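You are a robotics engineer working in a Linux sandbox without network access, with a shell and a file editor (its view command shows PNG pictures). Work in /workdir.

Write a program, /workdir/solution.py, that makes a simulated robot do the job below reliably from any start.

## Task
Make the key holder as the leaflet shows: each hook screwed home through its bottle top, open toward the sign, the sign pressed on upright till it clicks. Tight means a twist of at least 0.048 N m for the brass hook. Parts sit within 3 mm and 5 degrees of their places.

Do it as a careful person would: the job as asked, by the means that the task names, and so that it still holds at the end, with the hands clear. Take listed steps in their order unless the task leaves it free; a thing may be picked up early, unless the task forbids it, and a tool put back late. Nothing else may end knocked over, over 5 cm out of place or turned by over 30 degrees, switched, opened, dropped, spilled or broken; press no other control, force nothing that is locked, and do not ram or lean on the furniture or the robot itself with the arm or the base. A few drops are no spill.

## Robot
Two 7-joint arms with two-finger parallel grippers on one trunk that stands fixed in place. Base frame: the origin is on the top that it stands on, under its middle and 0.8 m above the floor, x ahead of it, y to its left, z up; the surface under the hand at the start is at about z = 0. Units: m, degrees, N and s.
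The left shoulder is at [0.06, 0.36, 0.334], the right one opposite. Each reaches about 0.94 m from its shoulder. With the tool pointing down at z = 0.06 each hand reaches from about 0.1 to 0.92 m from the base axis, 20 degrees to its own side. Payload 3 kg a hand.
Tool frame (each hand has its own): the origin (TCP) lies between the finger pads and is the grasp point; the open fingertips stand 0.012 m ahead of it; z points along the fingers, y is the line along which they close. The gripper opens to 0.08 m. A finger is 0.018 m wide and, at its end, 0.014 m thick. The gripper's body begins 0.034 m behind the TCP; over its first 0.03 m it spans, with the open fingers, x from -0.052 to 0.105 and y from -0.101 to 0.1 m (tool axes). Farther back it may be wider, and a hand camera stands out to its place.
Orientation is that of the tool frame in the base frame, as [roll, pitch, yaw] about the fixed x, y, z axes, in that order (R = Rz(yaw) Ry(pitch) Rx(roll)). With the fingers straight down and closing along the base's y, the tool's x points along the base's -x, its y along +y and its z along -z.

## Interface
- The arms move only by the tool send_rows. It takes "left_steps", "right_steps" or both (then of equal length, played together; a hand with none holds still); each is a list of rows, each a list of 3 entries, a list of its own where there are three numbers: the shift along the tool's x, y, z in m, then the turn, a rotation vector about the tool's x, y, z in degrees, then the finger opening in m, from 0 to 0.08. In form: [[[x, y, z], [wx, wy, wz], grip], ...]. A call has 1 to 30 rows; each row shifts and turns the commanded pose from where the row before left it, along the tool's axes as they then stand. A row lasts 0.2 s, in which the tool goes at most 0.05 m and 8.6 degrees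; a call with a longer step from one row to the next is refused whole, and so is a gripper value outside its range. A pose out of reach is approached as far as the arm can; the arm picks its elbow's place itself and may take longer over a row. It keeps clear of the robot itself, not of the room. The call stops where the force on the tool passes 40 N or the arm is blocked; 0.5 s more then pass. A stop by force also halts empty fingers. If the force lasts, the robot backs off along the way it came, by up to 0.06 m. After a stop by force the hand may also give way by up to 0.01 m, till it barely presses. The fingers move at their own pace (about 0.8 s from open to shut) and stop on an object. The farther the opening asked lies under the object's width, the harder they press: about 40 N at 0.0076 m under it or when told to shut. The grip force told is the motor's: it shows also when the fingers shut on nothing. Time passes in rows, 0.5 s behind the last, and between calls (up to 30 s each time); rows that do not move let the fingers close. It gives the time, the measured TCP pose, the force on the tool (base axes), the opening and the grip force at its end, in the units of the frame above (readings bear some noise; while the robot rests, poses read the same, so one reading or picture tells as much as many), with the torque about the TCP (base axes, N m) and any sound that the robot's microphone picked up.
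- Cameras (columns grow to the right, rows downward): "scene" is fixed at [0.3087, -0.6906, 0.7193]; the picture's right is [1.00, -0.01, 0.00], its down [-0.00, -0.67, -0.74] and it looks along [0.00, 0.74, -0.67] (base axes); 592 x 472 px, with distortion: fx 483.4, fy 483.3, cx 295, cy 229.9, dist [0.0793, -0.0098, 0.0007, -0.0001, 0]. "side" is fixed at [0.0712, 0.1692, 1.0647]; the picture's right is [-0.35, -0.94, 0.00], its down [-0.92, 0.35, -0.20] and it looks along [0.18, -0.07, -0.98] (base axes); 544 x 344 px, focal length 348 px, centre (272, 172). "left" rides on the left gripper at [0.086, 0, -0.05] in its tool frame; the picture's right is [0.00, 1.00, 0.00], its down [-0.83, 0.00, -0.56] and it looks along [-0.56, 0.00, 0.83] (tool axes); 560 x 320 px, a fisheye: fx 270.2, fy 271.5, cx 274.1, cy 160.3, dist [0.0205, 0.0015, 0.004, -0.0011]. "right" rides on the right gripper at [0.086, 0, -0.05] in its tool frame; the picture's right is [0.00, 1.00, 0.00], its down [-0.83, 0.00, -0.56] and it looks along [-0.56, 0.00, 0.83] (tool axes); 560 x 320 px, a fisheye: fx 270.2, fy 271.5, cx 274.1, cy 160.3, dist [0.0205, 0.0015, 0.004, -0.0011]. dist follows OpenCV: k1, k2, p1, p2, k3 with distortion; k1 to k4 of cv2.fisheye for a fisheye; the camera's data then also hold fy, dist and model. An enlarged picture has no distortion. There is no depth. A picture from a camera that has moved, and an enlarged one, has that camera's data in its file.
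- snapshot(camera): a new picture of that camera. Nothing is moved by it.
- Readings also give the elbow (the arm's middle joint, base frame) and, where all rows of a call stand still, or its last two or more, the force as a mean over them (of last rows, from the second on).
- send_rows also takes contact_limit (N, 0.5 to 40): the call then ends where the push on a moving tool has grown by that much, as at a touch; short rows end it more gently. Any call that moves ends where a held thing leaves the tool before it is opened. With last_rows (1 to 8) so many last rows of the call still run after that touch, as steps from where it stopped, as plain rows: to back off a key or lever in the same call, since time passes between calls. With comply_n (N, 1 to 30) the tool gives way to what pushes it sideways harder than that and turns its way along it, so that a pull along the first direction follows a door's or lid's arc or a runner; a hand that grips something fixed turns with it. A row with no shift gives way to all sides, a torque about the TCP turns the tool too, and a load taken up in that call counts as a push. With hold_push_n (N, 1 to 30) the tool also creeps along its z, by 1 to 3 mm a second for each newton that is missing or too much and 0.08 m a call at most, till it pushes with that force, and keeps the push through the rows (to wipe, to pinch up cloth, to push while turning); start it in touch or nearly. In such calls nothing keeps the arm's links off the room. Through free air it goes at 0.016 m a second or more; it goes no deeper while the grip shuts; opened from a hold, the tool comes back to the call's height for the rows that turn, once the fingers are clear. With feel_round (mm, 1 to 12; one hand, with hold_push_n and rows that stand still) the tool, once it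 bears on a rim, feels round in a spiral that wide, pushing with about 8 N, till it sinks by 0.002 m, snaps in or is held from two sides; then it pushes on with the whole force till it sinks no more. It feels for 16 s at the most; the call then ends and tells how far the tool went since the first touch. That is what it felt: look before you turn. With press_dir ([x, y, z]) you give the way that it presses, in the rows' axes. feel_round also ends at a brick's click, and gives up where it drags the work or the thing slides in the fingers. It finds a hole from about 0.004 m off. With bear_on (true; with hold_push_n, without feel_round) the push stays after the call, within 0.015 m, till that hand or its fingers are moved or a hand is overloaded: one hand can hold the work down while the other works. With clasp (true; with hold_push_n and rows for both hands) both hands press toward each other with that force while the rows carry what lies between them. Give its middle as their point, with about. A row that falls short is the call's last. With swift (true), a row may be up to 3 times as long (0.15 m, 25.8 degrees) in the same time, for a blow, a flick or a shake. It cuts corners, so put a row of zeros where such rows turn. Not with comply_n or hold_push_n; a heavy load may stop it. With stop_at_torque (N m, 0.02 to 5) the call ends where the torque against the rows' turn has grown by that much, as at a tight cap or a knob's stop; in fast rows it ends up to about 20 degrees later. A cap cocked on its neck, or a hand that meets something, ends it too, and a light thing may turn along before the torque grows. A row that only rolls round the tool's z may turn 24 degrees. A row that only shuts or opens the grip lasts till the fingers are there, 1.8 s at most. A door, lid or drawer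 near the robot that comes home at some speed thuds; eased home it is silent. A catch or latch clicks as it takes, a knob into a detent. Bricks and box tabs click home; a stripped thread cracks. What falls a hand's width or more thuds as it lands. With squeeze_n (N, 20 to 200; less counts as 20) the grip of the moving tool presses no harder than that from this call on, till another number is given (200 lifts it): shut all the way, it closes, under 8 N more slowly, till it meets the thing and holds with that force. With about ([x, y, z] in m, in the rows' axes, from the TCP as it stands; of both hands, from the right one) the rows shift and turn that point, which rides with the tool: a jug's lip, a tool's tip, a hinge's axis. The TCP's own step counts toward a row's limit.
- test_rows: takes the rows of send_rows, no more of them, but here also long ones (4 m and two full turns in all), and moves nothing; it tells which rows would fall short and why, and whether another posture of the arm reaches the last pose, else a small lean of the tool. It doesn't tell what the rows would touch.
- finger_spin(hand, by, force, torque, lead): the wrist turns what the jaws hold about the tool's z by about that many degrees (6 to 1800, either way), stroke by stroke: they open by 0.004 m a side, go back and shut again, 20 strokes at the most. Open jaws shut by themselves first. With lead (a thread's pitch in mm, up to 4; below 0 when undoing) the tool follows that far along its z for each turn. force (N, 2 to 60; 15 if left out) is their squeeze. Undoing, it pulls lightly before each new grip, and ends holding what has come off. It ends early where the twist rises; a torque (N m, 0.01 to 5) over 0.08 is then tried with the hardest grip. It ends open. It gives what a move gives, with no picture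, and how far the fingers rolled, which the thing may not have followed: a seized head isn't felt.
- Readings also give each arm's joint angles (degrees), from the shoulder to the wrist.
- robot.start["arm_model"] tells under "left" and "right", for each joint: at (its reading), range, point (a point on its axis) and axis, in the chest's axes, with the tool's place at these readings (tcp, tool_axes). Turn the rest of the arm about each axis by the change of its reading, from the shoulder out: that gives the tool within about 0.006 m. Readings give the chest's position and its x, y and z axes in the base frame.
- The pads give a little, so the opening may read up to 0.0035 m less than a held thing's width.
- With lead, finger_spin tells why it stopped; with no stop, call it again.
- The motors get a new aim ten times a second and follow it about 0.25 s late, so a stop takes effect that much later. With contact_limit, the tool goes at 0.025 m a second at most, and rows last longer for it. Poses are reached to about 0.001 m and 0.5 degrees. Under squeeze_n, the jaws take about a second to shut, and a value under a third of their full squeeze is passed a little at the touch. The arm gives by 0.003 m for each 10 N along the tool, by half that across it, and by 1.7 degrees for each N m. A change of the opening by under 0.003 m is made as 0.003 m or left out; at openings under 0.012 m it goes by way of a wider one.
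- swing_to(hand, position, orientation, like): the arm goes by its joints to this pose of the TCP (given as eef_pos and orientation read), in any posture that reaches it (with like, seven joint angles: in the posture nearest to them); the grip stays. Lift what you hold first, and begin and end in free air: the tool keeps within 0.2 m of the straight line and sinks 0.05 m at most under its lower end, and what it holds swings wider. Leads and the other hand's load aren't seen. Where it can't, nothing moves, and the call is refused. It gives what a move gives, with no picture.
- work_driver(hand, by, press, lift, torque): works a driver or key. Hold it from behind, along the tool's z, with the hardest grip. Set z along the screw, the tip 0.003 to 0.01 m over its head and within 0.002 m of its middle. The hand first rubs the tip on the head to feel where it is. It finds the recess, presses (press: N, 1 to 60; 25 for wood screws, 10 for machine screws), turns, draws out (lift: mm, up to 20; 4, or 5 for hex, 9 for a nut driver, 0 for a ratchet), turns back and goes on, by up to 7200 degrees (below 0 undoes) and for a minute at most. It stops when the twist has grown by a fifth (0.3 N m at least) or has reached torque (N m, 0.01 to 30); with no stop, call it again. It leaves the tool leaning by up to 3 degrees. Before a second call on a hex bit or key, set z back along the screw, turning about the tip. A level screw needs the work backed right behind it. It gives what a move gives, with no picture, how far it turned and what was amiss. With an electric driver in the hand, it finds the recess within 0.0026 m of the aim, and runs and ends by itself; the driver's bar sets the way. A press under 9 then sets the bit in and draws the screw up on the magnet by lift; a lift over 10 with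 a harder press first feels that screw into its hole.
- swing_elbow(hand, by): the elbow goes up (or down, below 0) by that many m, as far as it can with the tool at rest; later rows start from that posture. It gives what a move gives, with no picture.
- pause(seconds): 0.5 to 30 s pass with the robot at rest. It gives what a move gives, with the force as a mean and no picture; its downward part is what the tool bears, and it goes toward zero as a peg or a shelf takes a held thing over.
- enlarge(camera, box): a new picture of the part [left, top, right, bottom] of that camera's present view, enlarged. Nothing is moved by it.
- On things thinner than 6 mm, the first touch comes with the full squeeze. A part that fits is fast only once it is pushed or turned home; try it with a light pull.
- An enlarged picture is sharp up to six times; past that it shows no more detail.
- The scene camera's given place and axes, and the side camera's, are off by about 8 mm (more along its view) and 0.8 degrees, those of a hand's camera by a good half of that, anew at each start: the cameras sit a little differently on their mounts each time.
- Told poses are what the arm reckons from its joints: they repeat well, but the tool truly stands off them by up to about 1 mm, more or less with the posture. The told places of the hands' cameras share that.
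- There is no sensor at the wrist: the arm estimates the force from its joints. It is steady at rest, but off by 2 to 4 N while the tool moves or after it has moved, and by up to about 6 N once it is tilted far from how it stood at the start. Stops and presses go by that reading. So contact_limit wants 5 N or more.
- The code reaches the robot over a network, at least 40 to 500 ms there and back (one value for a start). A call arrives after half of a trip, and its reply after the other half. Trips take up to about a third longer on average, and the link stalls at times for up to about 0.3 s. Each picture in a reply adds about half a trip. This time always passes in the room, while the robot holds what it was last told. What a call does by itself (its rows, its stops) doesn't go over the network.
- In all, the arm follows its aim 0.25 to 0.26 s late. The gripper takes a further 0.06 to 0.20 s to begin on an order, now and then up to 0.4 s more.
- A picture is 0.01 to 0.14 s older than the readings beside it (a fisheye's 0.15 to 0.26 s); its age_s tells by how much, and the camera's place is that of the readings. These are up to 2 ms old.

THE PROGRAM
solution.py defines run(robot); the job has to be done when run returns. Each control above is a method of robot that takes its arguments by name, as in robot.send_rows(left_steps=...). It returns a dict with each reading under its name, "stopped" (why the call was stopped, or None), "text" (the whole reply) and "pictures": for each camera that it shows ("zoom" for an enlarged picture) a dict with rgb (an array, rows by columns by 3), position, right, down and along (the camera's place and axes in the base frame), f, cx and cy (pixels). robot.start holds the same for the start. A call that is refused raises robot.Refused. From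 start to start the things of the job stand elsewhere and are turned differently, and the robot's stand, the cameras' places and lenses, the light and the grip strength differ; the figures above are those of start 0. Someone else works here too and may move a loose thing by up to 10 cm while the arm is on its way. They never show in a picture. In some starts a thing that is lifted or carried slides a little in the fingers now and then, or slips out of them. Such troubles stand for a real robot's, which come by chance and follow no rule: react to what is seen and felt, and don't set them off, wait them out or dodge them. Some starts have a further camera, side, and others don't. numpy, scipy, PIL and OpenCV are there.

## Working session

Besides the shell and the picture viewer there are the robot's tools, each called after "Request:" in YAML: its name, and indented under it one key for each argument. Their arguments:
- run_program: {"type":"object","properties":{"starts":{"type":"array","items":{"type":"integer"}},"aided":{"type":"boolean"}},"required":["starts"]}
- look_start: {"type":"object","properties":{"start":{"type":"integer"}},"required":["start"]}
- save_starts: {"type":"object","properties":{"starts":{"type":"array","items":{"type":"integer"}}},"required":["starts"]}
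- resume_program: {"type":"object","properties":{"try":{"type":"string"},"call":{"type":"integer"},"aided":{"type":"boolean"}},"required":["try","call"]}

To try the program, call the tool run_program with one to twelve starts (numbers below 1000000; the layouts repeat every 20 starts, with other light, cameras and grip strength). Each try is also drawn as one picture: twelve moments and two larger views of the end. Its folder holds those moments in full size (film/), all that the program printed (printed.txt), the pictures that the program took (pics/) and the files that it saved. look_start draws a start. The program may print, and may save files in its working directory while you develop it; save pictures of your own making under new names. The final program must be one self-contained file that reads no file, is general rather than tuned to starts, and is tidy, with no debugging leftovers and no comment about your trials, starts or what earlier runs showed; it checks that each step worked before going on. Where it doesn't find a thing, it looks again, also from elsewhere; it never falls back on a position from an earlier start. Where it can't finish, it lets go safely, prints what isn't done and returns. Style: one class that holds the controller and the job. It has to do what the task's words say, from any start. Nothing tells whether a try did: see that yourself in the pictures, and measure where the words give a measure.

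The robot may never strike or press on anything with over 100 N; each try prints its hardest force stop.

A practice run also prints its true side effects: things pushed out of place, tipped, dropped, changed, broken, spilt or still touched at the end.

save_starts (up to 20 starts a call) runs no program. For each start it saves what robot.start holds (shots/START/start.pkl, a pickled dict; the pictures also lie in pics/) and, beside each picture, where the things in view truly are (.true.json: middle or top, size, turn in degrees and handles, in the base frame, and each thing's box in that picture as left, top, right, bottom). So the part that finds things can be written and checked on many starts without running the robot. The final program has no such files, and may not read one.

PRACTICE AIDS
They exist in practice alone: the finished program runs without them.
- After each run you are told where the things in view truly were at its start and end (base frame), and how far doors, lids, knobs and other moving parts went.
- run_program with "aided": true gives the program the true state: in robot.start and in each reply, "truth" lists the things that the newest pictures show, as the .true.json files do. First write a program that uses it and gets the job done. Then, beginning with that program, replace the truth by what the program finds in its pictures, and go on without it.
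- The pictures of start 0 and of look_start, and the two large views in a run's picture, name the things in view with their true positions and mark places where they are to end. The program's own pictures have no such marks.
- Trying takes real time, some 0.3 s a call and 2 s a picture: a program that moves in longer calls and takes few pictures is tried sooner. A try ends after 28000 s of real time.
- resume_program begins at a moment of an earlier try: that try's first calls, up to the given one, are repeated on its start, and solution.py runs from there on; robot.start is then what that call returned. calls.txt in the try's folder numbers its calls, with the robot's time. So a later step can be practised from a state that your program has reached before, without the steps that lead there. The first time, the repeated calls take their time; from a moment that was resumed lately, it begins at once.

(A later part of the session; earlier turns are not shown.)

Request:
run_program:
  starts: [288,302,303,308,309,310,311,312,316,317,318,319]

```text
start 288: the program ran to its end; ended at 1172 s after 532 calls; force stops 0; side effects: none; picture: runs/066_start288/film.png
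truly, at the start (base frame, m): drilled red top middle [0.386, 0.192, 0.015], turned 47.0 degrees; drilled orange top middle [0.379, 0.107, 0.015], turned -7.0 degrees; drilled yellow top middle [0.189, 0.252, 0.015], turned 41.0 degrees; drilled green top middle [0.215, 0.158, 0.015], turned 168.0 degrees; drilled blue top middle [0.326, 0.254, 0.015], turned -11.0 degrees; brass hook middle [0.425, 0.06, 0.061], turned -90.0 degrees; brass hook middle [0.425, -0.015, 0.061], turned -90.0 degrees; brass hook middle [0.425, -0.09, 0.061], turned -90.0 degrees; brass hook middle [0.425, -0.165, 0.061], turned -90.0 degrees; brass hook middle [0.425, -0.24, 0.061], turned -90.0 degrees; white sign middle [0.3, -0.405, 0.016], turned 76.0 degrees; key holder leaflet middle [0.688, 0.014, 0.133], turned -98.0 degrees; key holder board middle [0.33, -0.09, 0.017], turned -90.0 degrees; teal plaque middle [0.295, -0.09, 0.022], turned -90.0 degrees; orange spray button middle [0.77, -0.57, 0.19], slid to -0.0 (shut 0.0, open 0.003); silver top board middle [0.36, 0.545, 0.024], turned -88.0 degrees
truly, at the end (base frame, m): drilled red top middle [0.274, 0.061, 0.029], turned 46.0 degrees; drilled orange top middle [0.274, -0.014, 0.029], turned -1.0 degrees; drilled yellow top middle [0.273, -0.089, 0.029], turned -95.0 degrees; drilled green top middle [0.273, -0.164, 0.029], turned 137.0 degrees; drilled blue top middle [0.272, -0.239, 0.029], turned -42.0 degrees; brass hook middle [0.274, 0.061, 0.063], turned -91.0 degrees; brass hook middle [0.274, -0.014, 0.063], turned -90.0 degrees; brass hook middle [0.273, -0.089, 0.063], turned -90.0 degrees; brass hook middle [0.273, -0.164, 0.063], turned -90.0 degrees; brass hook middle [0.272, -0.239, 0.063], turned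 -90.0 degrees; white sign middle [0.327, -0.09, 0.034], turned -90.0 degrees; cordless screwdriver middle [0.488, -0.607, 0.13], turned -28.0 degrees; bit holder middle [0.57, -0.651, 0.189], turned to 0.0 degrees (shut 0.0, open 360.0); screwdriver trigger middle [0.498, -0.612, 0.14], slid to -0.0 (shut 0.0, open 0.008); battery pack middle [0.487, -0.607, 0.03], turned -28.0 degrees; silver top board middle [0.36, 0.545, 0.024], turned -88.0 degrees
truly, parts that move: orange spray button slides from 0 (shut) to 3 (open) mm: -0 at the start, -0 to -0 on the way, -0 at the end; bit holder turns from 0 (shut) to 360 (open) degrees: 0 at the start, 0 to 0 on the way, 0 at the end; screwdriver trigger slides from 0 (shut) to 8 (open) mm: -0 at the start, -0 to -0 on the way, -0 at the end; direction switch slides from 0 (shut) to 8 (open) mm: 0 at the start, 0 to 0 on the way, 0 at the end
The key holder is made.

start 302: the program ran to its end; ended at 1252 s after 549 calls; force stops 0; side effects: none; picture: runs/066_start302/film.png
truly, at the start (base frame, m): drilled red top middle [0.402, 0.191, 0.015], turned 16.0 degrees; drilled orange top middle [0.394, 0.267, 0.012], turned -159.0 degrees; drilled yellow top middle [0.423, 0.137, 0.015], turned -144.0 degrees; drilled green top middle [0.218, 0.183, 0.015], turned -127.0 degrees; drilled blue top middle [0.203, 0.266, 0.012], turned 41.0 degrees; brass hook middle [0.425, 0.06, 0.061], turned -90.0 degrees; brass hook middle [0.425, -0.015, 0.061], turned -90.0 degrees; brass hook middle [0.425, -0.09, 0.061], turned -90.0 degrees; brass hook middle [0.425, -0.165, 0.061], turned -90.0 degrees; brass hook middle [0.425, -0.24, 0.061], turned -90.0 degrees; white sign middle [0.366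, -0.368, 0.016], turned -56.0 degrees; key holder leaflet middle [0.705, -0.025, 0.133], turned -96.0 degrees; key holder board middle [0.33, -0.09, 0.017], turned -90.0 degrees; teal plaque middle [0.295, -0.09, 0.022], turned -90.0 degrees; wooden hanger middle [0.668, 0.549, 0.006], turned -88.0 degrees; silver top board middle [0.36, 0.545, 0.024], turned -88.0 degrees
truly, at the end (base frame, m): drilled red top middle [0.275, 0.061, 0.029], turned 11.0 degrees; drilled orange top middle [0.274, -0.014, 0.029], turned 129.0 degrees; drilled yellow top middle [0.273, -0.089, 0.029], turned -173.0 degrees; drilled green top middle [0.273, -0.164, 0.029], turned 156.0 degrees; drilled blue top middle [0.273, -0.239, 0.029], turned -10.0 degrees; brass hook middle [0.274, 0.06, 0.063], turned -90.0 degrees; brass hook middle [0.274, -0.015, 0.063], turned -90.0 degrees; brass hook middle [0.274, -0.09, 0.063], turned -90.0 degrees; brass hook middle [0.273, -0.165, 0.063], turned -90.0 degrees; brass hook middle [0.273, -0.24, 0.063], turned -90.0 degrees; white sign middle [0.328, -0.09, 0.034], turned -90.0 degrees; cordless screwdriver middle [0.488, -0.607, 0.13], turned -28.0 degrees; bit holder middle [0.57, -0.651, 0.189], turned to 0.0 degrees (shut 0.0, open 360.0); screwdriver trigger middle [0.498, -0.612, 0.14], slid to -0.0 (shut 0.0, open 0.008); battery pack middle [0.487, -0.607, 0.03], turned -28.0 degrees; silver top board middle [0.36, 0.545, 0.024], turned -88.0 degrees
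truly, parts that move: direction switch slides from 0 (shut) to 8 (open) mm: 0 at the start, 0 to 0 on the way, 0 at the end; bit holder turns from 0 (shut) to 360 (open) degrees: 0 at the start, 0 to 0 on the way, 0 at the end; screwdriver trigger slides from 0 (shut) to 8 (open) mm: -0 at the start, -0 to -0 on the way, -0 at the end
The key holder is made.

start 303: the program ran to its end; ended at 1186 s after 529 calls; force stops 0; side effects: none; picture: runs/066_start303/film.png
truly, at the start (base frame, m): drilled red top middle [0.302, 0.266, 0.012], turned -35.0 degrees; drilled orange top middle [0.187, -0.034, 0.015], turned -23.0 degrees; drilled yellow top middle [0.201, 0.029, 0.015], turned 44.0 degrees; drilled green top middle [0.37, 0.142, 0.015], turned 95.0 degrees; drilled blue top middle [0.179, 0.213, 0.012], turned 37.0 degrees; brass hook middle [0.425, 0.06, 0.061], turned -90.0 degrees; brass hook middle [0.425, -0.015, 0.061], turned -90.0 degrees; brass hook middle [0.425, -0.09, 0.061], turned -90.0 degrees; brass hook middle [0.425, -0.165, 0.061], turned -90.0 degrees; brass hook middle [0.425, -0.24, 0.061], turned -90.0 degrees; white sign middle [0.398, -0.364, 0.016], turned -125.0 degrees; key holder leaflet middle [0.648, 0.057, 0.133], turned -94.0 degrees; key holder board middle [0.33, -0.09, 0.017], turned -90.0 degrees; teal plaque middle [0.295, -0.09, 0.022], turned -90.0 degrees; cordless screwdriver middle [0.488, -0.607, 0.13], turned -28.0 degrees; direction switch middle [0.483, -0.609, 0.16], slid to 0.0 (shut 0.0, open 0.008)
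truly, at the end (base frame, m): drilled red top middle [0.274, 0.061, 0.029], turned -53.0 degrees; drilled orange top middle [0.273, -0.014, 0.029], turned -38.0 degrees; drilled yellow top middle [0.273, -0.09, 0.029], turned 31.0 degrees; drilled green top middle [0.272, -0.164, 0.029], turned 63.0 degrees; drilled blue top middle [0.272, -0.239, 0.029], turned 156.0 degrees; brass hook middle [0.274, 0.06, 0.063], turned -90.0 degrees; brass hook middle [0.274, -0.015, 0.063], turned -90.0 degrees; brass hook middle [0.273, -0.09, 0.063], turned -90.0 degrees; brass hook middle [0.273, -0.165, 0.063], turned -90.0 degrees; brass hook middle [0.272, -0.24, 0.063], turned -90.0 degrees; white sign middle [0.327, -0.09, 0.034], turned -90.0 degrees; cordless screwdriver middle [0.488, -0.607, 0.13], turned -28.0 degrees; bit holder middle [0.57, -0.651, 0.189], turned to 0.0 degrees (shut 0.0, open 360.0); screwdriver trigger middle [0.498, -0.612, 0.14], slid to -0.0 (shut 0.0, open 0.008); battery pack middle [0.487, -0.607, 0.03], turned -28.0 degrees; silver top board middle [0.36, 0.545, 0.024], turned -88.0 degrees
truly, parts that move: direction switch slides from 0 (shut) to 8 (open) mm: 0 at the start, 0 to 0 on the way, 0 at the end; bit holder turns from 0 (shut) to 360 (open) degrees: 0 at the start, 0 to 0 on the way, 0 at the end; screwdriver trigger slides from 0 (shut) to 8 (open) mm: -0 at the start, -0 to -0 on the way, -0 at the end; orange spray button slides from 0 (shut) to 3 (open) mm: -0 at the start, -0 to -0 on the way, -0 at the end
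The key holder is made.

start 308: the program ran to its end; ended at 1266 s after 548 calls; force stops 0; side effects: none; picture: runs/066_start308/film.png
truly, at the start (base frame, m): drilled red top middle [0.386, 0.192, 0.015], turned 47.0 degrees; drilled orange top middle [0.379, 0.107, 0.015], turned -7.0 degrees; drilled yellow top middle [0.189, 0.252, 0.015], turned 41.0 degrees; drilled green top middle [0.215, 0.158, 0.015], turned 168.0 degrees; drilled blue top middle [0.326, 0.254, 0.015], turned -11.0 degrees; brass hook middle [0.425, 0.06, 0.061], turned -90.0 degrees; brass hook middle [0.425, -0.015, 0.061], turned -90.0 degrees; brass hook middle [0.425, -0.09, 0.061], turned -90.0 degrees; brass hook middle [0.425, -0.165, 0.061], turned -90.0 degrees; brass hook middle [0.425, -0.24, 0.061], turned -90.0 degrees; white sign middle [0.3, -0.405, 0.016], turned 76.0 degrees; key holder leaflet middle [0.688, 0.014, 0.133], turned -98.0 degrees; key holder board middle [0.33, -0.09, 0.017], turned -90.0 degrees; silver top board middle [0.36, 0.545, 0.024], turned -88.0 degrees; teal plaque middle [0.295, -0.09, 0.022], turned -90.0 degrees; wooden hanger middle [0.668, 0.549, 0.006], turned -88.0 degrees
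truly, at the end (base frame, m): drilled red top middle [0.275, 0.061, 0.029], turned 47.0 degrees; drilled orange top middle [0.275, -0.014, 0.029], turned 11.0 degrees; drilled yellow top middle [0.274, -0.089, 0.029], turned 71.0 degrees; drilled green top middle [0.274, -0.164, 0.029], turned 109.0 degrees; drilled blue top middle [0.273, -0.24, 0.029], turned -58.0 degrees; brass hook middle [0.274, 0.061, 0.063], turned -90.0 degrees; brass hook middle [0.274, -0.014, 0.063], turned -90.0 degrees; brass hook middle [0.274, -0.089, 0.063], turned -90.0 degrees; brass hook middle [0.273, -0.164, 0.063], turned -90.0 degrees; brass hook middle [0.273, -0.239, 0.063], turned -90.0 degrees; white sign middle [0.328, -0.089, 0.034], turned -90.0 degrees; cordless screwdriver middle [0.488, -0.607, 0.13], turned -28.0 degrees; bit holder middle [0.57, -0.651, 0.189], turned to 0.0 degrees (shut 0.0, open 360.0); screwdriver trigger middle [0.498, -0.612, 0.14], slid to -0.0 (shut 0.0, open 0.008); battery pack middle [0.487, -0.607, 0.03], turned -28.0 degrees; silver top board middle [0.36, 0.545, 0.024], turned -88.0 degrees
truly, parts that move: orange spray button slides from 0 (shut) to 3 (open) mm: -0 at the start, -0 to -0 on the way, -0 at the end; bit holder turns from 0 (shut) to 360 (open) degrees: 0 at the start, 0 to 0 on the way, 0 at the end; screwdriver trigger slides from 0 (shut) to 8 (open) mm: -0 at the start, -0 to -0 on the way, -0 at the end; direction switch slides from 0 (shut) to 8 (open) mm: 0 at the start, 0 to 0 on the way, 0 at the end
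The key holder is made.

start 309: the program ran to its end; ended at 1094 s after 492 calls; force stops 0; side effects: none; picture: runs/066_start309/film.png
truly, at the start (base frame, m): drilled red top middle [0.181, 0.079, 0.013], turned 89.0 degrees; drilled orange top middle [0.428, 0.184, 0.015], turned -92.0 degrees; drilled yellow top middle [0.353, 0.182, 0.015], turned -164.0 degrees; drilled green top middle [0.296, 0.151, 0.015], turned -7.0 degrees; drilled blue top middle [0.438, 0.251, 0.015], turned 107.0 degrees; brass hook middle [0.425, 0.06, 0.061], turned -90.0 degrees; brass hook middle [0.425, -0.015, 0.061], turned -90.0 degrees; brass hook middle [0.425, -0.09, 0.061], turned -90.0 degrees; brass hook middle [0.425, -0.165, 0.061], turned -90.0 degrees; brass hook middle [0.425, -0.24, 0.061], turned -90.0 degrees; white sign middle [0.374, -0.39, 0.016], turned -100.0 degrees; key holder leaflet middle [0.643, -0.014, 0.133], turned -102.0 degrees; orange spray button middle [0.77, -0.57, 0.19], slid to -0.0 (shut 0.0, open 0.003); cordless screwdriver middle [0.488, -0.607, 0.13], turned -28.0 degrees; screwdriver trigger middle [0.498, -0.612, 0.14], slid to -0.0 (shut 0.0, open 0.008); bit holder middle [0.57, -0.651, 0.189], turned to 0.0 degrees (shut 0.0, open 360.0)
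truly, at the end (base frame, m): drilled red top middle [0.274, 0.062, 0.029], turned 79.0 degrees; drilled orange top middle [0.274, -0.014, 0.029], turned -110.0 degrees; drilled yellow top middle [0.274, -0.089, 0.029], turned 177.0 degrees; drilled green top middle [0.273, -0.164, 0.029], turned -7.0 degrees; drilled blue top middle [0.273, -0.239, 0.029], turned 58.0 degrees; brass hook middle [0.274, 0.061, 0.063], turned -90.0 degrees; brass hook middle [0.274, -0.014, 0.063], turned -90.0 degrees; brass hook middle [0.274, -0.089, 0.063], turned -90.0 degrees; brass hook middle [0.274, -0.164, 0.063], turned -90.0 degrees; brass hook middle [0.273, -0.239, 0.063], turned -90.0 degrees; white sign middle [0.328, -0.089, 0.034], turned -90.0 degrees; cordless screwdriver middle [0.488, -0.607, 0.13], turned -28.0 degrees; bit holder middle [0.57, -0.651, 0.189], turned to 0.0 degrees (shut 0.0, open 360.0); battery pack middle [0.487, -0.607, 0.03], turned -28.0 degrees; silver top board middle [0.36, 0.545, 0.024], turned -88.0 degrees; orange spray button middle [0.77, -0.57, 0.19], slid to -0.0 (shut 0.0, open 0.003)
truly, parts that move: orange spray button slides from 0 (shut) to 3 (open) mm: -0 at the start, -0 to -0 on the way, -0 at the end; screwdriver trigger slides from 0 (shut) to 8 (open) mm: -0 at the start, -0 to -0 on the way, -0 at the end; bit holder turns from 0 (shut) to 360 (open) degrees: 0 at the start, 0 to 0 on the way, 0 at the end; direction switch slides from 0 (shut) to 8 (open) mm: 0 at the start, 0 to 0 on the way, 0 at the end
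The key holder is made.

start 310: the program ran to its end; ended at 1246 s after 548 calls; force stops 0; side effects: none; picture: runs/066_start310/film.png
truly, at the start (base frame, m): drilled red top middle [0.341, 0.252, 0.015], turned -13.0 degrees; drilled orange top middle [0.178, 0.269, 0.012], turned -21.0 degrees; drilled yellow top middle [0.291, 0.347, 0.015], turned 123.0 degrees; drilled green top middle [0.207, 0.326, 0.015], turned 36.0 degrees; drilled blue top middle [0.48, 0.345, 0.013], turned -145.0 degrees; brass hook middle [0.425, 0.16, 0.061], turned -90.0 degrees; brass hook middle [0.425, 0.085, 0.061], turned -90.0 degrees; brass hook middle [0.425, 0.01, 0.061], turned -90.0 degrees; brass hook middle [0.425, -0.065, 0.061], turned -90.0 degrees; brass hook middle [0.425, -0.14, 0.061], turned -90.0 degrees; white sign middle [0.257, -0.33, 0.016], turned 22.0 degrees; key holder leaflet middle [0.691, 0.184, 0.133], turned -80.0 degrees; key holder board middle [0.33, 0.01, 0.017], turned -90.0 degrees; teal plaque middle [0.295, 0.01, 0.022], turned -90.0 degrees; silver top board middle [0.36, 0.645, 0.024], turned -89.0 degrees; orange spray button middle [0.77, -0.47, 0.19], slid to -0.0 (shut 0.0, open 0.003)
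truly, at the end (base frame, m): drilled red top middle [0.274, 0.161, 0.029], turned -13.0 degrees; drilled orange top middle [0.275, 0.086, 0.029], turned 75.0 degrees; drilled yellow top middle [0.274, 0.01, 0.029], turned 107.0 degrees; drilled green top middle [0.273, -0.064, 0.029], turned 8.0 degrees; drilled blue top middle [0.272, -0.139, 0.029], turned 152.0 degrees; brass hook middle [0.274, 0.16, 0.063], turned -90.0 degrees; brass hook middle [0.274, 0.085, 0.063], turned -90.0 degrees; brass hook middle [0.273, 0.01, 0.063], turned -90.0 degrees; brass hook middle [0.273, -0.065, 0.063], turned -90.0 degrees; brass hook middle [0.272, -0.14, 0.063], turned -90.0 degrees; white sign middle [0.327, 0.01, 0.034], turned -90.0 degrees; bit holder middle [0.57, -0.551, 0.189], turned to 0.0 degrees (shut 0.0, open 360.0); direction switch middle [0.483, -0.509, 0.16], slid to 0.0 (shut 0.0, open 0.008); cordless screwdriver middle [0.488, -0.507, 0.13], turned -28.0 degrees; silver top board middle [0.36, 0.645, 0.024], turned -89.0 degrees; battery pack middle [0.487, -0.507, 0.03], turned -28.0 degrees
truly, parts that move: orange spray button slides from 0 (shut) to 3 (open) mm: -0 at the start, -0 to -0 on the way, -0 at the end; screwdriver trigger slides from 0 (shut) to 8 (open) mm: -0 at the start, -0 to -0 on the way, -0 at the end; direction switch slides from 0 (shut) to 8 (open) mm: 0 at the start, 0 to 0 on the way, 0 at the end; bit holder turns from 0 (shut) to 360 (open) degrees: 0 at the start, 0 to 0 on the way, 0 at the end
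A step went wrong: a pose was out of reach
The key holder is made.

start 311: the program ran to its end; ended at 1345 s after 541 calls; force stops 0; side effects: none; picture: runs/066_start311/film.png
truly, at the start (base frame, m): drilled red top middle [0.308, 0.219, 0.015], turned -88.0 degrees; drilled orange top middle [0.397, 0.212, 0.015], turned -74.0 degrees; drilled yellow top middle [0.284, 0.319, 0.011], turned -94.0 degrees; drilled green top middle [0.462, 0.276, 0.015], turned -148.0 degrees; drilled blue top middle [0.339, 0.27, 0.015], turned -134.0 degrees; brass hook middle [0.425, 0.11, 0.061], turned -90.0 degrees; brass hook middle [0.425, 0.035, 0.061], turned -90.0 degrees; brass hook middle [0.425, -0.04, 0.061], turned -90.0 degrees; brass hook middle [0.425, -0.115, 0.061], turned -90.0 degrees; brass hook middle [0.425, -0.19, 0.061], turned -90.0 degrees; white sign middle [0.209, -0.084, 0.016], turned -89.0 degrees; key holder leaflet middle [0.651, 0.139, 0.133], turned -98.0 degrees; key holder board middle [0.33, -0.04, 0.017], turned -90.0 degrees; teal plaque middle [0.295, -0.04, 0.022], turned -90.0 degrees; silver top board middle [0.36, 0.595, 0.024], turned -88.0 degrees
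truly, at the end (base frame, m): drilled red top middle [0.274, 0.111, 0.029], turned -88.0 degrees; drilled orange top middle [0.274, 0.036, 0.029], turned -75.0 degrees; drilled yellow top middle [0.274, -0.039, 0.029], turned -158.0 degrees; drilled green top middle [0.272, -0.114, 0.029], turned 153.0 degrees; drilled blue top middle [0.272, -0.189, 0.029], turned -179.0 degrees; brass hook middle [0.274, 0.111, 0.063], turned -90.0 degrees; brass hook middle [0.274, 0.036, 0.063], turned -90.0 degrees; brass hook middle [0.273, -0.039, 0.063], turned -90.0 degrees; brass hook middle [0.273, -0.114, 0.063], turned -89.0 degrees; brass hook middle [0.272, -0.189, 0.063], turned -90.0 degrees; white sign middle [0.327, -0.039, 0.034], turned -90.0 degrees; direction switch middle [0.483, -0.559, 0.16], slid to 0.0 (shut 0.0, open 0.008); cordless screwdriver middle [0.488, -0.557, 0.13], turned -28.0 degrees; bit holder middle [0.57, -0.601, 0.189], turned to 0.0 degrees (shut 0.0, open 360.0); screwdriver trigger middle [0.498, -0.562, 0.14], slid to -0.0 (shut 0.0, open 0.008); silver top board middle [0.36, 0.595, 0.024], turned -88.0 degrees
truly, parts that move: bit holder turns from 0 (shut) to 360 (open) degrees: 0 at the start, 0 to 0 on the way, 0 at the end; screwdriver trigger slides from 0 (shut) to 8 (open) mm: -0 at the start, -0 to -0 on the way, -0 at the end; direction switch slides from 0 (shut) to 8 (open) mm: 0 at the start, 0 to 0 on the way, 0 at the end
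The key holder is made.

start 312: the program ran to its end; ended at 1358 s after 564 calls; force stops 0; side effects: none; picture: runs/066_start312/film.png
truly, at the start (base frame, m): drilled red top middle [0.178, 0.154, 0.012], turned 173.0 degrees; drilled orange top middle [0.18, 0.317, 0.013], turned 6.0 degrees; drilled yellow top middle [0.424, 0.321, 0.015], turned 55.0 degrees; drilled green top middle [0.398, 0.243, 0.015], turned 60.0 degrees; drilled blue top middle [0.241, 0.33, 0.015], turned 132.0 degrees; brass hook middle [0.425, 0.16, 0.061], turned -90.0 degrees; brass hook middle [0.425, 0.085, 0.061], turned -90.0 degrees; brass hook middle [0.425, 0.01, 0.061], turned -90.0 degrees; brass hook middle [0.425, -0.065, 0.061], turned -90.0 degrees; brass hook middle [0.425, -0.14, 0.061], turned -90.0 degrees; white sign middle [0.3, -0.349, 0.013], turned -179.0 degrees; key holder leaflet middle [0.614, 0.116, 0.133], turned -90.0 degrees; wooden hanger middle [0.668, 0.649, 0.006], turned -88.0 degrees; orange spray button middle [0.77, -0.47, 0.19], slid to -0.0 (shut 0.0, open 0.003)
truly, at the end (base frame, m): drilled red top middle [0.274, 0.159, 0.029], turned 142.0 degrees; drilled orange top middle [0.274, 0.084, 0.029], turned 131.0 degrees; drilled yellow top middle [0.274, 0.009, 0.029], turned 12.0 degrees; drilled green top middle [0.273, -0.066, 0.029], turned 11.0 degrees; drilled blue top middle [0.274, -0.141, 0.029], turned 3.0 degrees; brass hook middle [0.274, 0.159, 0.063], turned -90.0 degrees; brass hook middle [0.274, 0.084, 0.063], turned -90.0 degrees; brass hook middle [0.274, 0.009, 0.063], turned -90.0 degrees; brass hook middle [0.274, -0.066, 0.063], turned -90.0 degrees; brass hook middle [0.274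, -0.141, 0.063], turned -90.0 degrees; white sign middle [0.328, 0.009, 0.034], turned -90.0 degrees; bit holder middle [0.57, -0.551, 0.189], turned to 0.0 degrees (shut 0.0, open 360.0); direction switch middle [0.483, -0.509, 0.16], slid to 0.0 (shut 0.0, open 0.008); cordless screwdriver middle [0.488, -0.507, 0.13], turned -28.0 degrees; silver top board middle [0.36, 0.645, 0.024], turned -88.0 degrees; battery pack middle [0.487, -0.507, 0.03], turned -28.0 degrees
truly, parts that move: orange spray button slides from 0 (shut) to 3 (open) mm: -0 at the start, -0 to -0 on the way, -0 at the end; screwdriver trigger slides from 0 (shut) to 8 (open) mm: -0 at the start, -0 to -0 on the way, -0 at the end; direction switch slides from 0 (shut) to 8 (open) mm: 0 at the start, 0 to 0 on the way, 0 at the end; bit holder turns from 0 (shut) to 360 (open) degrees: 0 at the start, 0 to 0 on the way, 0 at the end
A step went wrong: a pose was out of reach
The key holder is made.

start 316: the program ran to its end; ended at 1325 s after 522 calls; force stops 1, the hardest at 40 N; side effects: none; picture: runs/066_start316/film.png
truly, at the start (base frame, m): drilled red top middle [0.434, 0.368, 0.012], turned -177.0 degrees; drilled orange top middle [0.187, 0.043, 0.015], turned 81.0 degrees; drilled yellow top middle [0.202, 0.1, 0.015], turned 160.0 degrees; drilled green top middle [0.196, 0.365, 0.013], turned -147.0 degrees; drilled blue top middle [0.261, 0.316, 0.015], turned 46.0 degrees; brass hook middle [0.425, 0.16, 0.061], turned -90.0 degrees; brass hook middle [0.425, 0.085, 0.061], turned -90.0 degrees; brass hook middle [0.425, 0.01, 0.061], turned -90.0 degrees; brass hook middle [0.425, -0.065, 0.061], turned -90.0 degrees; brass hook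 middle [0.425, -0.14, 0.061], turned -90.0 degrees; white sign middle [0.323, -0.292, 0.016], turned -151.0 degrees; key holder leaflet middle [0.688, 0.096, 0.133], turned -75.0 degrees; orange spray button middle [0.77, -0.47, 0.19], slid to -0.0 (shut 0.0, open 0.003); key holder board middle [0.33, 0.01, 0.017], turned -90.0 degrees; wooden hanger middle [0.668, 0.649, 0.006], turned -88.0 degrees; cordless screwdriver middle [0.488, -0.507, 0.13], turned -28.0 degrees
truly, at the end (base frame, m): drilled red top middle [0.275, 0.16, 0.029], turned -130.0 degrees; drilled orange top middle [0.274, 0.085, 0.029], turned 94.0 degrees; drilled yellow top middle [0.273, 0.01, 0.029], turned 134.0 degrees; drilled green top middle [0.272, -0.065, 0.029], turned -145.0 degrees; drilled blue top middle [0.271, -0.14, 0.029], turned 15.0 degrees; brass hook middle [0.274, 0.16, 0.063], turned -91.0 degrees; brass hook middle [0.274, 0.085, 0.063], turned -90.0 degrees; brass hook middle [0.273, 0.01, 0.063], turned -90.0 degrees; brass hook middle [0.272, -0.065, 0.063], turned -90.0 degrees; brass hook middle [0.272, -0.14, 0.063], turned -91.0 degrees; white sign middle [0.327, 0.01, 0.034], turned -90.0 degrees; bit holder middle [0.57, -0.551, 0.189], turned to 0.0 degrees (shut 0.0, open 360.0); direction switch middle [0.483, -0.509, 0.16], slid to 0.0 (shut 0.0, open 0.008); cordless screwdriver middle [0.488, -0.507, 0.13], turned -28.0 degrees; silver top board middle [0.36, 0.645, 0.024], turned -89.0 degrees; battery pack middle [0.487, -0.507, 0.03], turned -28.0 degrees
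truly, parts that move: orange spray button slides from 0 (shut) to 3 (open) mm: -0 at the start, -0 to -0 on the way, -0 at the end; direction switch slides from 0 (shut) to 8 (open) mm: 0 at the start, 0 to 0 on the way, 0 at the end; bit holder turns from 0 (shut) to 360 (open) degrees: 0 at the start, 0 to 0 on the way, 0 at the end; screwdriver trigger slides from 0 (shut) to 8 (open) mm: -0 at the start, -0 to -0 on the way, -0 at the end
The key holder is made.

start 317: the program ran to its end; ended at 1981 s after 806 calls; force stops 1, the hardest at 40 N; side effects: none; picture: runs/066_start317/film.png
truly, at the start (base frame, m): drilled red top middle [0.331, 0.234, 0.015], turned -12.0 degrees; drilled orange top middle [0.266, 0.174, 0.015], turned 178.0 degrees; drilled yellow top middle [0.201, -0.02, 0.015], turned -109.0 degrees; drilled green top middle [0.18, 0.041, 0.013], turned -106.0 degrees; drilled blue top middle [0.188, 0.21, 0.015], turned 165.0 degrees; brass hook middle [0.425, 0.06, 0.061], turned -90.0 degrees; brass hook middle [0.425, -0.015, 0.061], turned -90.0 degrees; brass hook middle [0.425, -0.09, 0.061], turned -90.0 degrees; brass hook middle [0.425, -0.165, 0.061], turned -90.0 degrees; brass hook middle [0.425, -0.24, 0.061], turned -90.0 degrees; white sign middle [0.41, -0.348, 0.016], turned -112.0 degrees; cordless screwdriver middle [0.488, -0.607, 0.13], turned -28.0 degrees; key holder leaflet middle [0.71, -0.001, 0.133], turned -96.0 degrees; direction switch middle [0.483, -0.609, 0.16], slid to 0.0 (shut 0.0, open 0.008); screwdriver trigger middle [0.498, -0.612, 0.14], slid to -0.0 (shut 0.0, open 0.008); bit holder middle [0.57, -0.651, 0.189], turned to 0.0 degrees (shut 0.0, open 360.0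)
truly, at the end (base frame, m): drilled red top middle [0.273, 0.06, 0.029], turned -12.0 degrees; drilled orange top middle [0.273, -0.014, 0.029], turned 162.0 degrees; drilled yellow top middle [0.273, -0.09, 0.029], turned -123.0 degrees; drilled green top middle [0.274, -0.165, 0.029], turned -122.0 degrees; drilled blue top middle [0.274, -0.24, 0.029], turned 120.0 degrees; brass hook middle [0.425, 0.06, 0.061], turned -90.0 degrees; brass hook middle [0.425, -0.015, 0.061], turned -90.0 degrees; brass hook middle [0.425, -0.09, 0.061], turned -90.0 degrees; brass hook middle [0.425, -0.165, 0.061], turned -90.0 degrees; brass hook middle [0.425, -0.24, 0.061], turned -90.0 degrees; white sign middle [0.302, 0.095, 0.034], turned -55.0 degrees; cordless screwdriver middle [0.488, -0.607, 0.13], turned -28.0 degrees; bit holder middle [0.57, -0.651, 0.189], turned to 0.0 degrees (shut 0.0, open 360.0); battery pack middle [0.487, -0.607, 0.03], turned -28.0 degrees; silver top board middle [0.36, 0.545, 0.024], turned -88.0 degrees; orange spray button middle [0.77, -0.57, 0.19], slid to -0.0 (shut 0.0, open 0.003)
truly, parts that move: direction switch slides from 0 (shut) to 8 (open) mm: 0 at the start, 0 to 0 on the way, 0 at the end; screwdriver trigger slides from 0 (shut) to 8 (open) mm: -0 at the start, -0 to -0 on the way, -0 at the end; bit holder turns from 0 (shut) to 360 (open) degrees: 0 at the start, 0 to 0 on the way, 0 at the end; orange spray button slides from 0 (shut) to 3 (open) mm: -0 at the start, -0 to -0 on the way, -0 at the end
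A step went wrong: the sign left the fingers
A step went wrong: the sign doesn't show clearly
A step went wrong: the sign doesn't show clearly
A step went wrong: the sign doesn't show clearly
A step went wrong: the sign doesn't show clearly
A step went wrong: the sign doesn't show clearly
A step went wrong: the sign doesn't show clearly
A step went wrong: the sign doesn't show clearly
A step went wrong: the sign doesn't show clearly
A step went wrong: the sign doesn't show clearly
A step went wrong: the sign doesn't show clearly
Not done: the sign is not in place; the red hook is not in place; the orange hook is not in place; the yellow hook is not in place; the green hook is not in place; the blue hook is not in place.

start 318: the program ran to its end; ended at 1171 s after 522 calls; force stops 0; side effects: none; picture: runs/066_start318/film.png
truly, at the start (base frame, m): drilled red top middle [0.445, 0.391, 0.015], turned -171.0 degrees; drilled orange top middle [0.193, 0.386, 0.015], turned -62.0 degrees; drilled yellow top middle [0.413, 0.315, 0.015], turned -90.0 degrees; drilled green top middle [0.332, 0.356, 0.015], turned 98.0 degrees; drilled blue top middle [0.18, 0.194, 0.013], turned 151.0 degrees; brass hook middle [0.425, 0.21, 0.061], turned -90.0 degrees; brass hook middle [0.425, 0.135, 0.061], turned -90.0 degrees; brass hook middle [0.425, 0.06, 0.061], turned -90.0 degrees; brass hook middle [0.425, -0.015, 0.061], turned -90.0 degrees; brass hook middle [0.425, -0.09, 0.061], turned -90.0 degrees; white sign middle [0.323, -0.186, 0.016], turned 165.0 degrees; silver top board middle [0.36, 0.695, 0.024], turned -88.0 degrees; key holder leaflet middle [0.71, 0.142, 0.133], turned -71.0 degrees; key holder board middle [0.33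, 0.06, 0.017], turned -90.0 degrees; teal plaque middle [0.295, 0.06, 0.022], turned -90.0 degrees; wooden hanger middle [0.668, 0.699, 0.006], turned -88.0 degrees
truly, at the end (base frame, m): drilled red top middle [0.274, 0.209, 0.029], turned 127.0 degrees; drilled orange top middle [0.274, 0.134, 0.029], turned -61.0 degrees; drilled yellow top middle [0.273, 0.059, 0.029], turned -135.0 degrees; drilled green top middle [0.273, -0.016, 0.029], turned 82.0 degrees; drilled blue top middle [0.272, -0.091, 0.029], turned -69.0 degrees; brass hook middle [0.274, 0.21, 0.063], turned -90.0 degrees; brass hook middle [0.274, 0.135, 0.063], turned -90.0 degrees; brass hook middle [0.273, 0.06, 0.063], turned -90.0 degrees; brass hook middle [0.273, -0.015, 0.063], turned -90.0 degrees; brass hook middle [0.272, -0.09, 0.063], turned -90.0 degrees; white sign middle [0.327, 0.059, 0.034], turned -90.0 degrees; bit holder middle [0.57, -0.501, 0.189], turned to 0.0 degrees (shut 0.0, open 360.0); direction switch middle [0.483, -0.459, 0.16], slid to 0.0 (shut 0.0, open 0.008); cordless screwdriver middle [0.488, -0.457, 0.13], turned -28.0 degrees; screwdriver trigger middle [0.498, -0.462, 0.14], slid to -0.0 (shut 0.0, open 0.008); sponge middle [0.475, -0.65, 0.016]
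truly, parts that move: bit holder turns from 0 (shut) to 360 (open) degrees: 0 at the start, 0 to 0 on the way, 0 at the end; direction switch slides from 0 (shut) to 8 (open) mm: 0 at the start, 0 to 0 on the way, 0 at the end; screwdriver trigger slides from 0 (shut) to 8 (open) mm: -0 at the start, -0 to -0 on the way, -0 at the end
The key holder is made.

start 319: the program ran to its end; ended at 1184 s after 508 calls; force stops 0; side effects: none; picture: runs/066_start319/film.png
truly, at the start (base frame, m): drilled red top middle [0.41, 0.415, 0.013], turned -41.0 degrees; drilled orange top middle [0.199, 0.183, 0.015], turned 46.0 degrees; drilled yellow top middle [0.201, 0.298, 0.015], turned -39.0 degrees; drilled green top middle [0.26, 0.415, 0.013], turned 8.0 degrees; drilled blue top middle [0.357, 0.418, 0.012], turned 87.0 degrees; brass hook middle [0.425, 0.21, 0.061], turned -90.0 degrees; brass hook middle [0.425, 0.135, 0.061], turned -90.0 degrees; brass hook middle [0.425, 0.06, 0.061], turned -90.0 degrees; brass hook middle [0.425, -0.015, 0.061], turned -90.0 degrees; brass hook middle [0.425, -0.09, 0.061], turned -90.0 degrees; white sign middle [0.253, -0.192, 0.016], turned 149.0 degrees; key holder leaflet middle [0.694, 0.189, 0.133], turned -88.0 degrees; key holder board middle [0.33, 0.06, 0.017], turned -90.0 degrees; teal plaque middle [0.295, 0.06, 0.022], turned -90.0 degrees; silver top board middle [0.36, 0.695, 0.024], turned -89.0 degrees
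truly, at the end (base frame, m): drilled red top middle [0.274, 0.209, 0.029], turned -122.0 degrees; drilled orange top middle [0.274, 0.134, 0.029], turned 31.0 degrees; drilled yellow top middle [0.273, 0.059, 0.029], turned -69.0 degrees; drilled green top middle [0.272, -0.016, 0.029], turned -95.0 degrees; drilled blue top middle [0.272, -0.09, 0.029], turned -11.0 degrees; brass hook middle [0.274, 0.21, 0.063], turned -91.0 degrees; brass hook middle [0.274, 0.135, 0.063], turned -90.0 degrees; brass hook middle [0.273, 0.06, 0.063], turned -90.0 degrees; brass hook middle [0.273, -0.015, 0.063], turned -90.0 degrees; brass hook middle [0.272, -0.09, 0.063], turned -90.0 degrees; white sign middle [0.327, 0.059, 0.034], turned -90.0 degrees; bit holder middle [0.57, -0.501, 0.189], turned to 0.0 degrees (shut 0.0, open 360.0); direction switch middle [0.483, -0.459, 0.16], slid to 0.0 (shut 0.0, open 0.008); cordless screwdriver middle [0.488, -0.457, 0.13], turned -28.0 degrees; screwdriver trigger middle [0.498, -0.462, 0.14], slid to -0.0 (shut 0.0, open 0.008); sponge middle [0.475, -0.65, 0.016]
truly, parts that move: screwdriver trigger slides from 0 (shut) to 8 (open) mm: -0 at the start, -0 to -0 on the way, -0 at the end; direction switch slides from 0 (shut) to 8 (open) mm: 0 at the start, 0 to 0 on the way, 0 at the end; bit holder turns from 0 (shut) to 360 (open) degrees: 0 at the start, 0 to 0 on the way, 0 at the end
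The key holder is made.
```

```bash
cd /workdir && ls runs/066_start317/pics | grep -v json | tr '\n' ' '; echo; awk 'NR>190 && NR<420 {printf "%s:%s:%s ", $1,$2,substr($4,1,4)}' runs/066_start317/calls.txt; echo; sed -n 78,104p src/e_job.py
```

```text
000_left.png 000_right.png 000_scene.png 000_side.png 010_left.png 013_left.png 015_left.png 018_left.png 020_left.png 026_right.png 029_right.png 031_right.png 034_right.png 036_right.png 040_right.png 041_zoom.png 052_zoom.png 061_right.png 062_zoom.png 066_right.png 067_zoom.png 079_zoom.png 087_right.png 088_zoom.png 092_right.png 093_zoom.png 105_zoom.png 113_right.png 114_zoom.png 121_left.png 122_zoom.png 141_left.png 142_zoom.png 154_zoom.png 161_left.png 162_zoom.png 167_right.png 168_zoom.png 187_left.png 188_zoom.png 199_zoom.png 205_left.png 206_zoom.png 211_right.png 228_right.png 243_left.png 245_left.png 247_left.png 252_right.png 254_right.png 258_right.png 262_right.png 264_right.png 267_right.png 272_left.png 274_left.png 277_right.png 281_right.png 284_left.png 288_right.png 291_right.png 293_right.png 296_right.png 299_right.png 302_right.png 304_right.png 308_right.png 312_right.png 314_right.png 317_right.png 320_left.png 323_left.png 326_right.png 329_right.png 332_left.png 336_right.png 339_right.png 341_right.png 344_right.png 346_right.png 350_right.png 352_right.png 357_left.png 360_left.png 362_left.png 368_right.png 371_left.png 373_left.png 376_right.png 380_right.png 383_left.png 386_right.png 389_right.png 391_right.png 395_right.png 397_right.png 400_right.png 402_right.png 405_right.png 408_right.png 410_right.png 414_right.png 418_left.png 420_left.png 423_right.png 426_right.png 430_left.png 433_right.png 436_right.png 438_right.png 441_right.png 443_right.png 447_right.png 449_right.png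 452_right.png 455_right.png 457_right.png 460_right.png 463_left.png 466_left.png 469_right.png 472_right.png 475_left.png 478_right.png 481_right.png 484_right.png 487_right.png 489_right.png 492_right.png 494_right.png 498_right.png 505_left.png 508_left.png 512_right.png 515_left.png 517_left.png 520_right.png 524_right.png 527_left.png 530_right.png 533_right.png 535_right.png 538_right.png 540_right.png 544_right.png 546_right.png 549_right.png 552_right.png 554_right.png 557_right.png 560_left.png 562_left.png 566_right.png 570_right.png 573_right.png 576_right.png 579_right.png 581_right.png 584_right.png 586_right.png 589_right.png 591_right.png 594_right.png 597_right.png 600_right.png 603_right.png 606_left.png 608_left.png 611_right.png 614_right.png 617_left.png 620_right.png 624_right.png 626_right.png 629_right.png 631_right.png 634_right.png 636_right.png 640_right.png 643_right.png 645_right.png 648_right.png 652_left.png 654_left.png 657_right.png 660_right.png 663_left.png 666_right.png 669_right.png 671_right.png 674_right.png 676_right.png 680_right.png 682_right.png 686_right.png 689_right.png 691_right.png 694_right.png 698_left.png 700_left.png 703_right.png 706_right.png 710_left.png 713_right.png 716_right.png 718_right.png 721_right.png 723_right.png 726_right.png 728_right.png 731_right.png 734_right.png 736_right.png 739_right.png 743_left.png 745_left.png 748_right.png 751_right.png 754_left.png 757_right.png 760_right.png 762_right.png 765_right.png 767_right.png 770_right.png 772_right.png 775_right.png 781_left.png 783_left.png 787_right.png 790_left.png 792_left.png 796_right.png 799_right.png 802_left.png 805_right.png 808_right.png 811_right.png 814_right.png 816_right.png 819_right.png 821_right.png 824_right.png 827_right.png 829_right.png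 832_right.png 835_left.png 837_left.png 840_right.png 843_right.png 846_left.png 850_right.png 853_right.png 855_right.png 858_right.png 860_right.png 863_right.png 865_right.png 868_right.png 873_left.png 
191:333.1:send 192:333.3:snap 193:334.4:test 194:335.8:send 195:337.2:send 196:338.3:send 197:340.3:send 198:341.4:send 199:342.4:send 200:342.7:test 201:345.2:send 202:346.4:send 203:351.5:send 204:353.1:swin 205:357.4:send 206:357.5:snap 207:362.2:send 208:362.3:snap 209:367.8:send 210:367.9:snap 211:376.5:send 212:376.7:test 213:380.4:send 214:380.5:snap 215:384.4:send 216:384.5:snap 217:387.9:test 218:395.1:send 219:396.1:send 220:396.2:snap 221:397.3:test 222:401.8:send 223:401.9:snap 224:407.5:send 225:407.6:snap 226:411.3:test 227:416.0:send 228:416.1:snap 229:419.4:send 230:422.1:swin 231:426.4:send 232:426.5:snap 233:431.0:send 234:431.2:snap 235:436.9:send 236:440.8:send 237:440.9:snap 238:444.8:test 239:451.3:send 240:451.4:snap 241:457.6:send 242:460.9:send 243:461.1:snap 244:466.8:send 245:470.6:send 246:470.8:snap 247:474.5:test 248:479.4:send 249:479.6:snap 250:484.8:send 251:484.9:snap 252:487.7:test 253:491.6:send 254:491.8:snap 255:495.5:send 256:495.6:snap 257:499.0:test 258:502.7:send 259:502.8:snap 260:505.9:send 261:506.1:snap 262:509.5:test 263:516.3:send 264:517.3:send 265:517.5:snap 266:518.5:test 267:523.4:send 268:523.5:snap 269:527.5:send 270:527.6:snap 271:531.4:test 272:538.0:send 273:538.1:snap 274:544.5:send 275:548.8:send 276:549.0:snap 277:553.7:send 278:553.8:snap 279:559.5:send 280:563.4:send 281:563.6:snap 282:566.6:test 283:571.5:send 284:571.7:snap 285:575.7:send 286:578.9:send 287:579.1:snap 288:584.8:send 289:588.7:send 290:588.8:snap 291:592.3:test 292:596.2:send 293:596.4:snap 294:600.4:send 295:600.5:snap 296:604.0:test 297:608.3:send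 298:608.5:snap 299:612.4:send 300:612.5:snap 301:616.2:test 302:622.7:send 303:622.9:snap 304:629.5:send 305:629.6:snap 306:634.7:send 307:635.9:swin 308:636.1:test 309:640.6:send 310:640.8:snap 311:641.8:test 312:644.1:send 313:644.2:snap 314:647.4:send 315:647.5:snap 316:655.9:send 317:657.3:swin 318:657.7:test 319:662.6:send 320:662.7:snap 321:667.4:send 322:671.7:send 323:671.8:snap 324:676.5:send 325:676.7:snap 326:682.4:send 327:686.3:send 328:686.4:snap 329:690.1:test 330:695.0:send 331:695.2:snap 332:699.1:send 333:702.4:send 334:702.6:snap 335:708.2:send 336:712.2:send 337:712.3:snap 338:716.1:test 339:720.0:send 340:720.1:snap 341:724.3:send 342:724.4:snap 343:728.2:test 344:732.7:send 345:732.9:snap 346:736.8:send 347:736.9:snap 348:741.1:test 349:747.6:send 350:747.8:snap 351:754.4:send 352:754.5:snap 353:757.7:test 354:762.0:send 355:762.2:snap 356:763.3:test 357:766.6:send 358:766.7:snap 359:769.6:send 360:769.8:snap 361:773.6:test 362:778.8:send 363:778.9:snap 364:782.9:send 365:784.1:swin 366:788.4:send 367:788.5:snap 368:793.2:send 369:793.3:snap 370:798.9:send 371:802.8:send 372:803.0:snap 373:807.0:test 374:811.9:send 375:812.1:snap 376:816.9:send 377:820.2:send 378:820.4:snap 379:826.3:send 380:830.2:send 381:830.3:snap 382:834.1:test 383:838.0:send 384:838.1:snap 385:842.3:send 386:842.4:snap 387:845.9:test 388:850.2:send 389:850.3:snap 390:854.2:send 391:854.4:snap 392:858.2:test 393:864.6:send 394:864.8:snap 395:871.4:send 396:871.5:snap 397:874.6:test 398:878.6:send 399:878.8:snap 400:879.9:test 401:885.0:send 402:885.2:snap 403:891.9:send 404:892.1:snap 405:896.0:test 406:901.1:send 407:901.2:snap 408:905.2:send 409:909.5:send 410:909.6:snap 411:914.4:send 412:914.5:snap 413:920.1:send 414:924.0:send 415:924.1:snap 416:928.2:test 417:932.9:send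 418:933.1:snap 419:938.1:send 
    def come_to(self, name):
        """Brings a hand over a part and looks till it is sure of it. Returns the grasp; None if it is in its place."""
        exact = False
        for detours in range(8):
            if name not in self.parts:
                self.search(name)
            way = self.first_in_reach(self.grasps(name, self.parts[name]))
            if way is None and exact:
                way = self.first_in_reach(self.grasps(name, self.parts[name], FINE_LEANS, fine=True))
            if way is None:
                exact = self.slide_free(name) if exact else self.measure_from_above(name)
            elif exact and self.close(self.aim[self.hand], way[2][0], 0.015, 20):
                return way
            elif exact and detours > 3:
                self.travel(way[2][0], 0.06)
                return way
            else:
                self.travel(way[2][0], 0.06)
                if self.faces_camera(name):
                    exact = self.measure(name)
                if not exact:
                    exact = self.measure_from_above(name)
            if exact and self.in_place(name):
                return None
        raise RuntimeError(f"the {self.title(name)} doesn't show clearly")

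    def pick_up(self, name, above, near, grasp):
```

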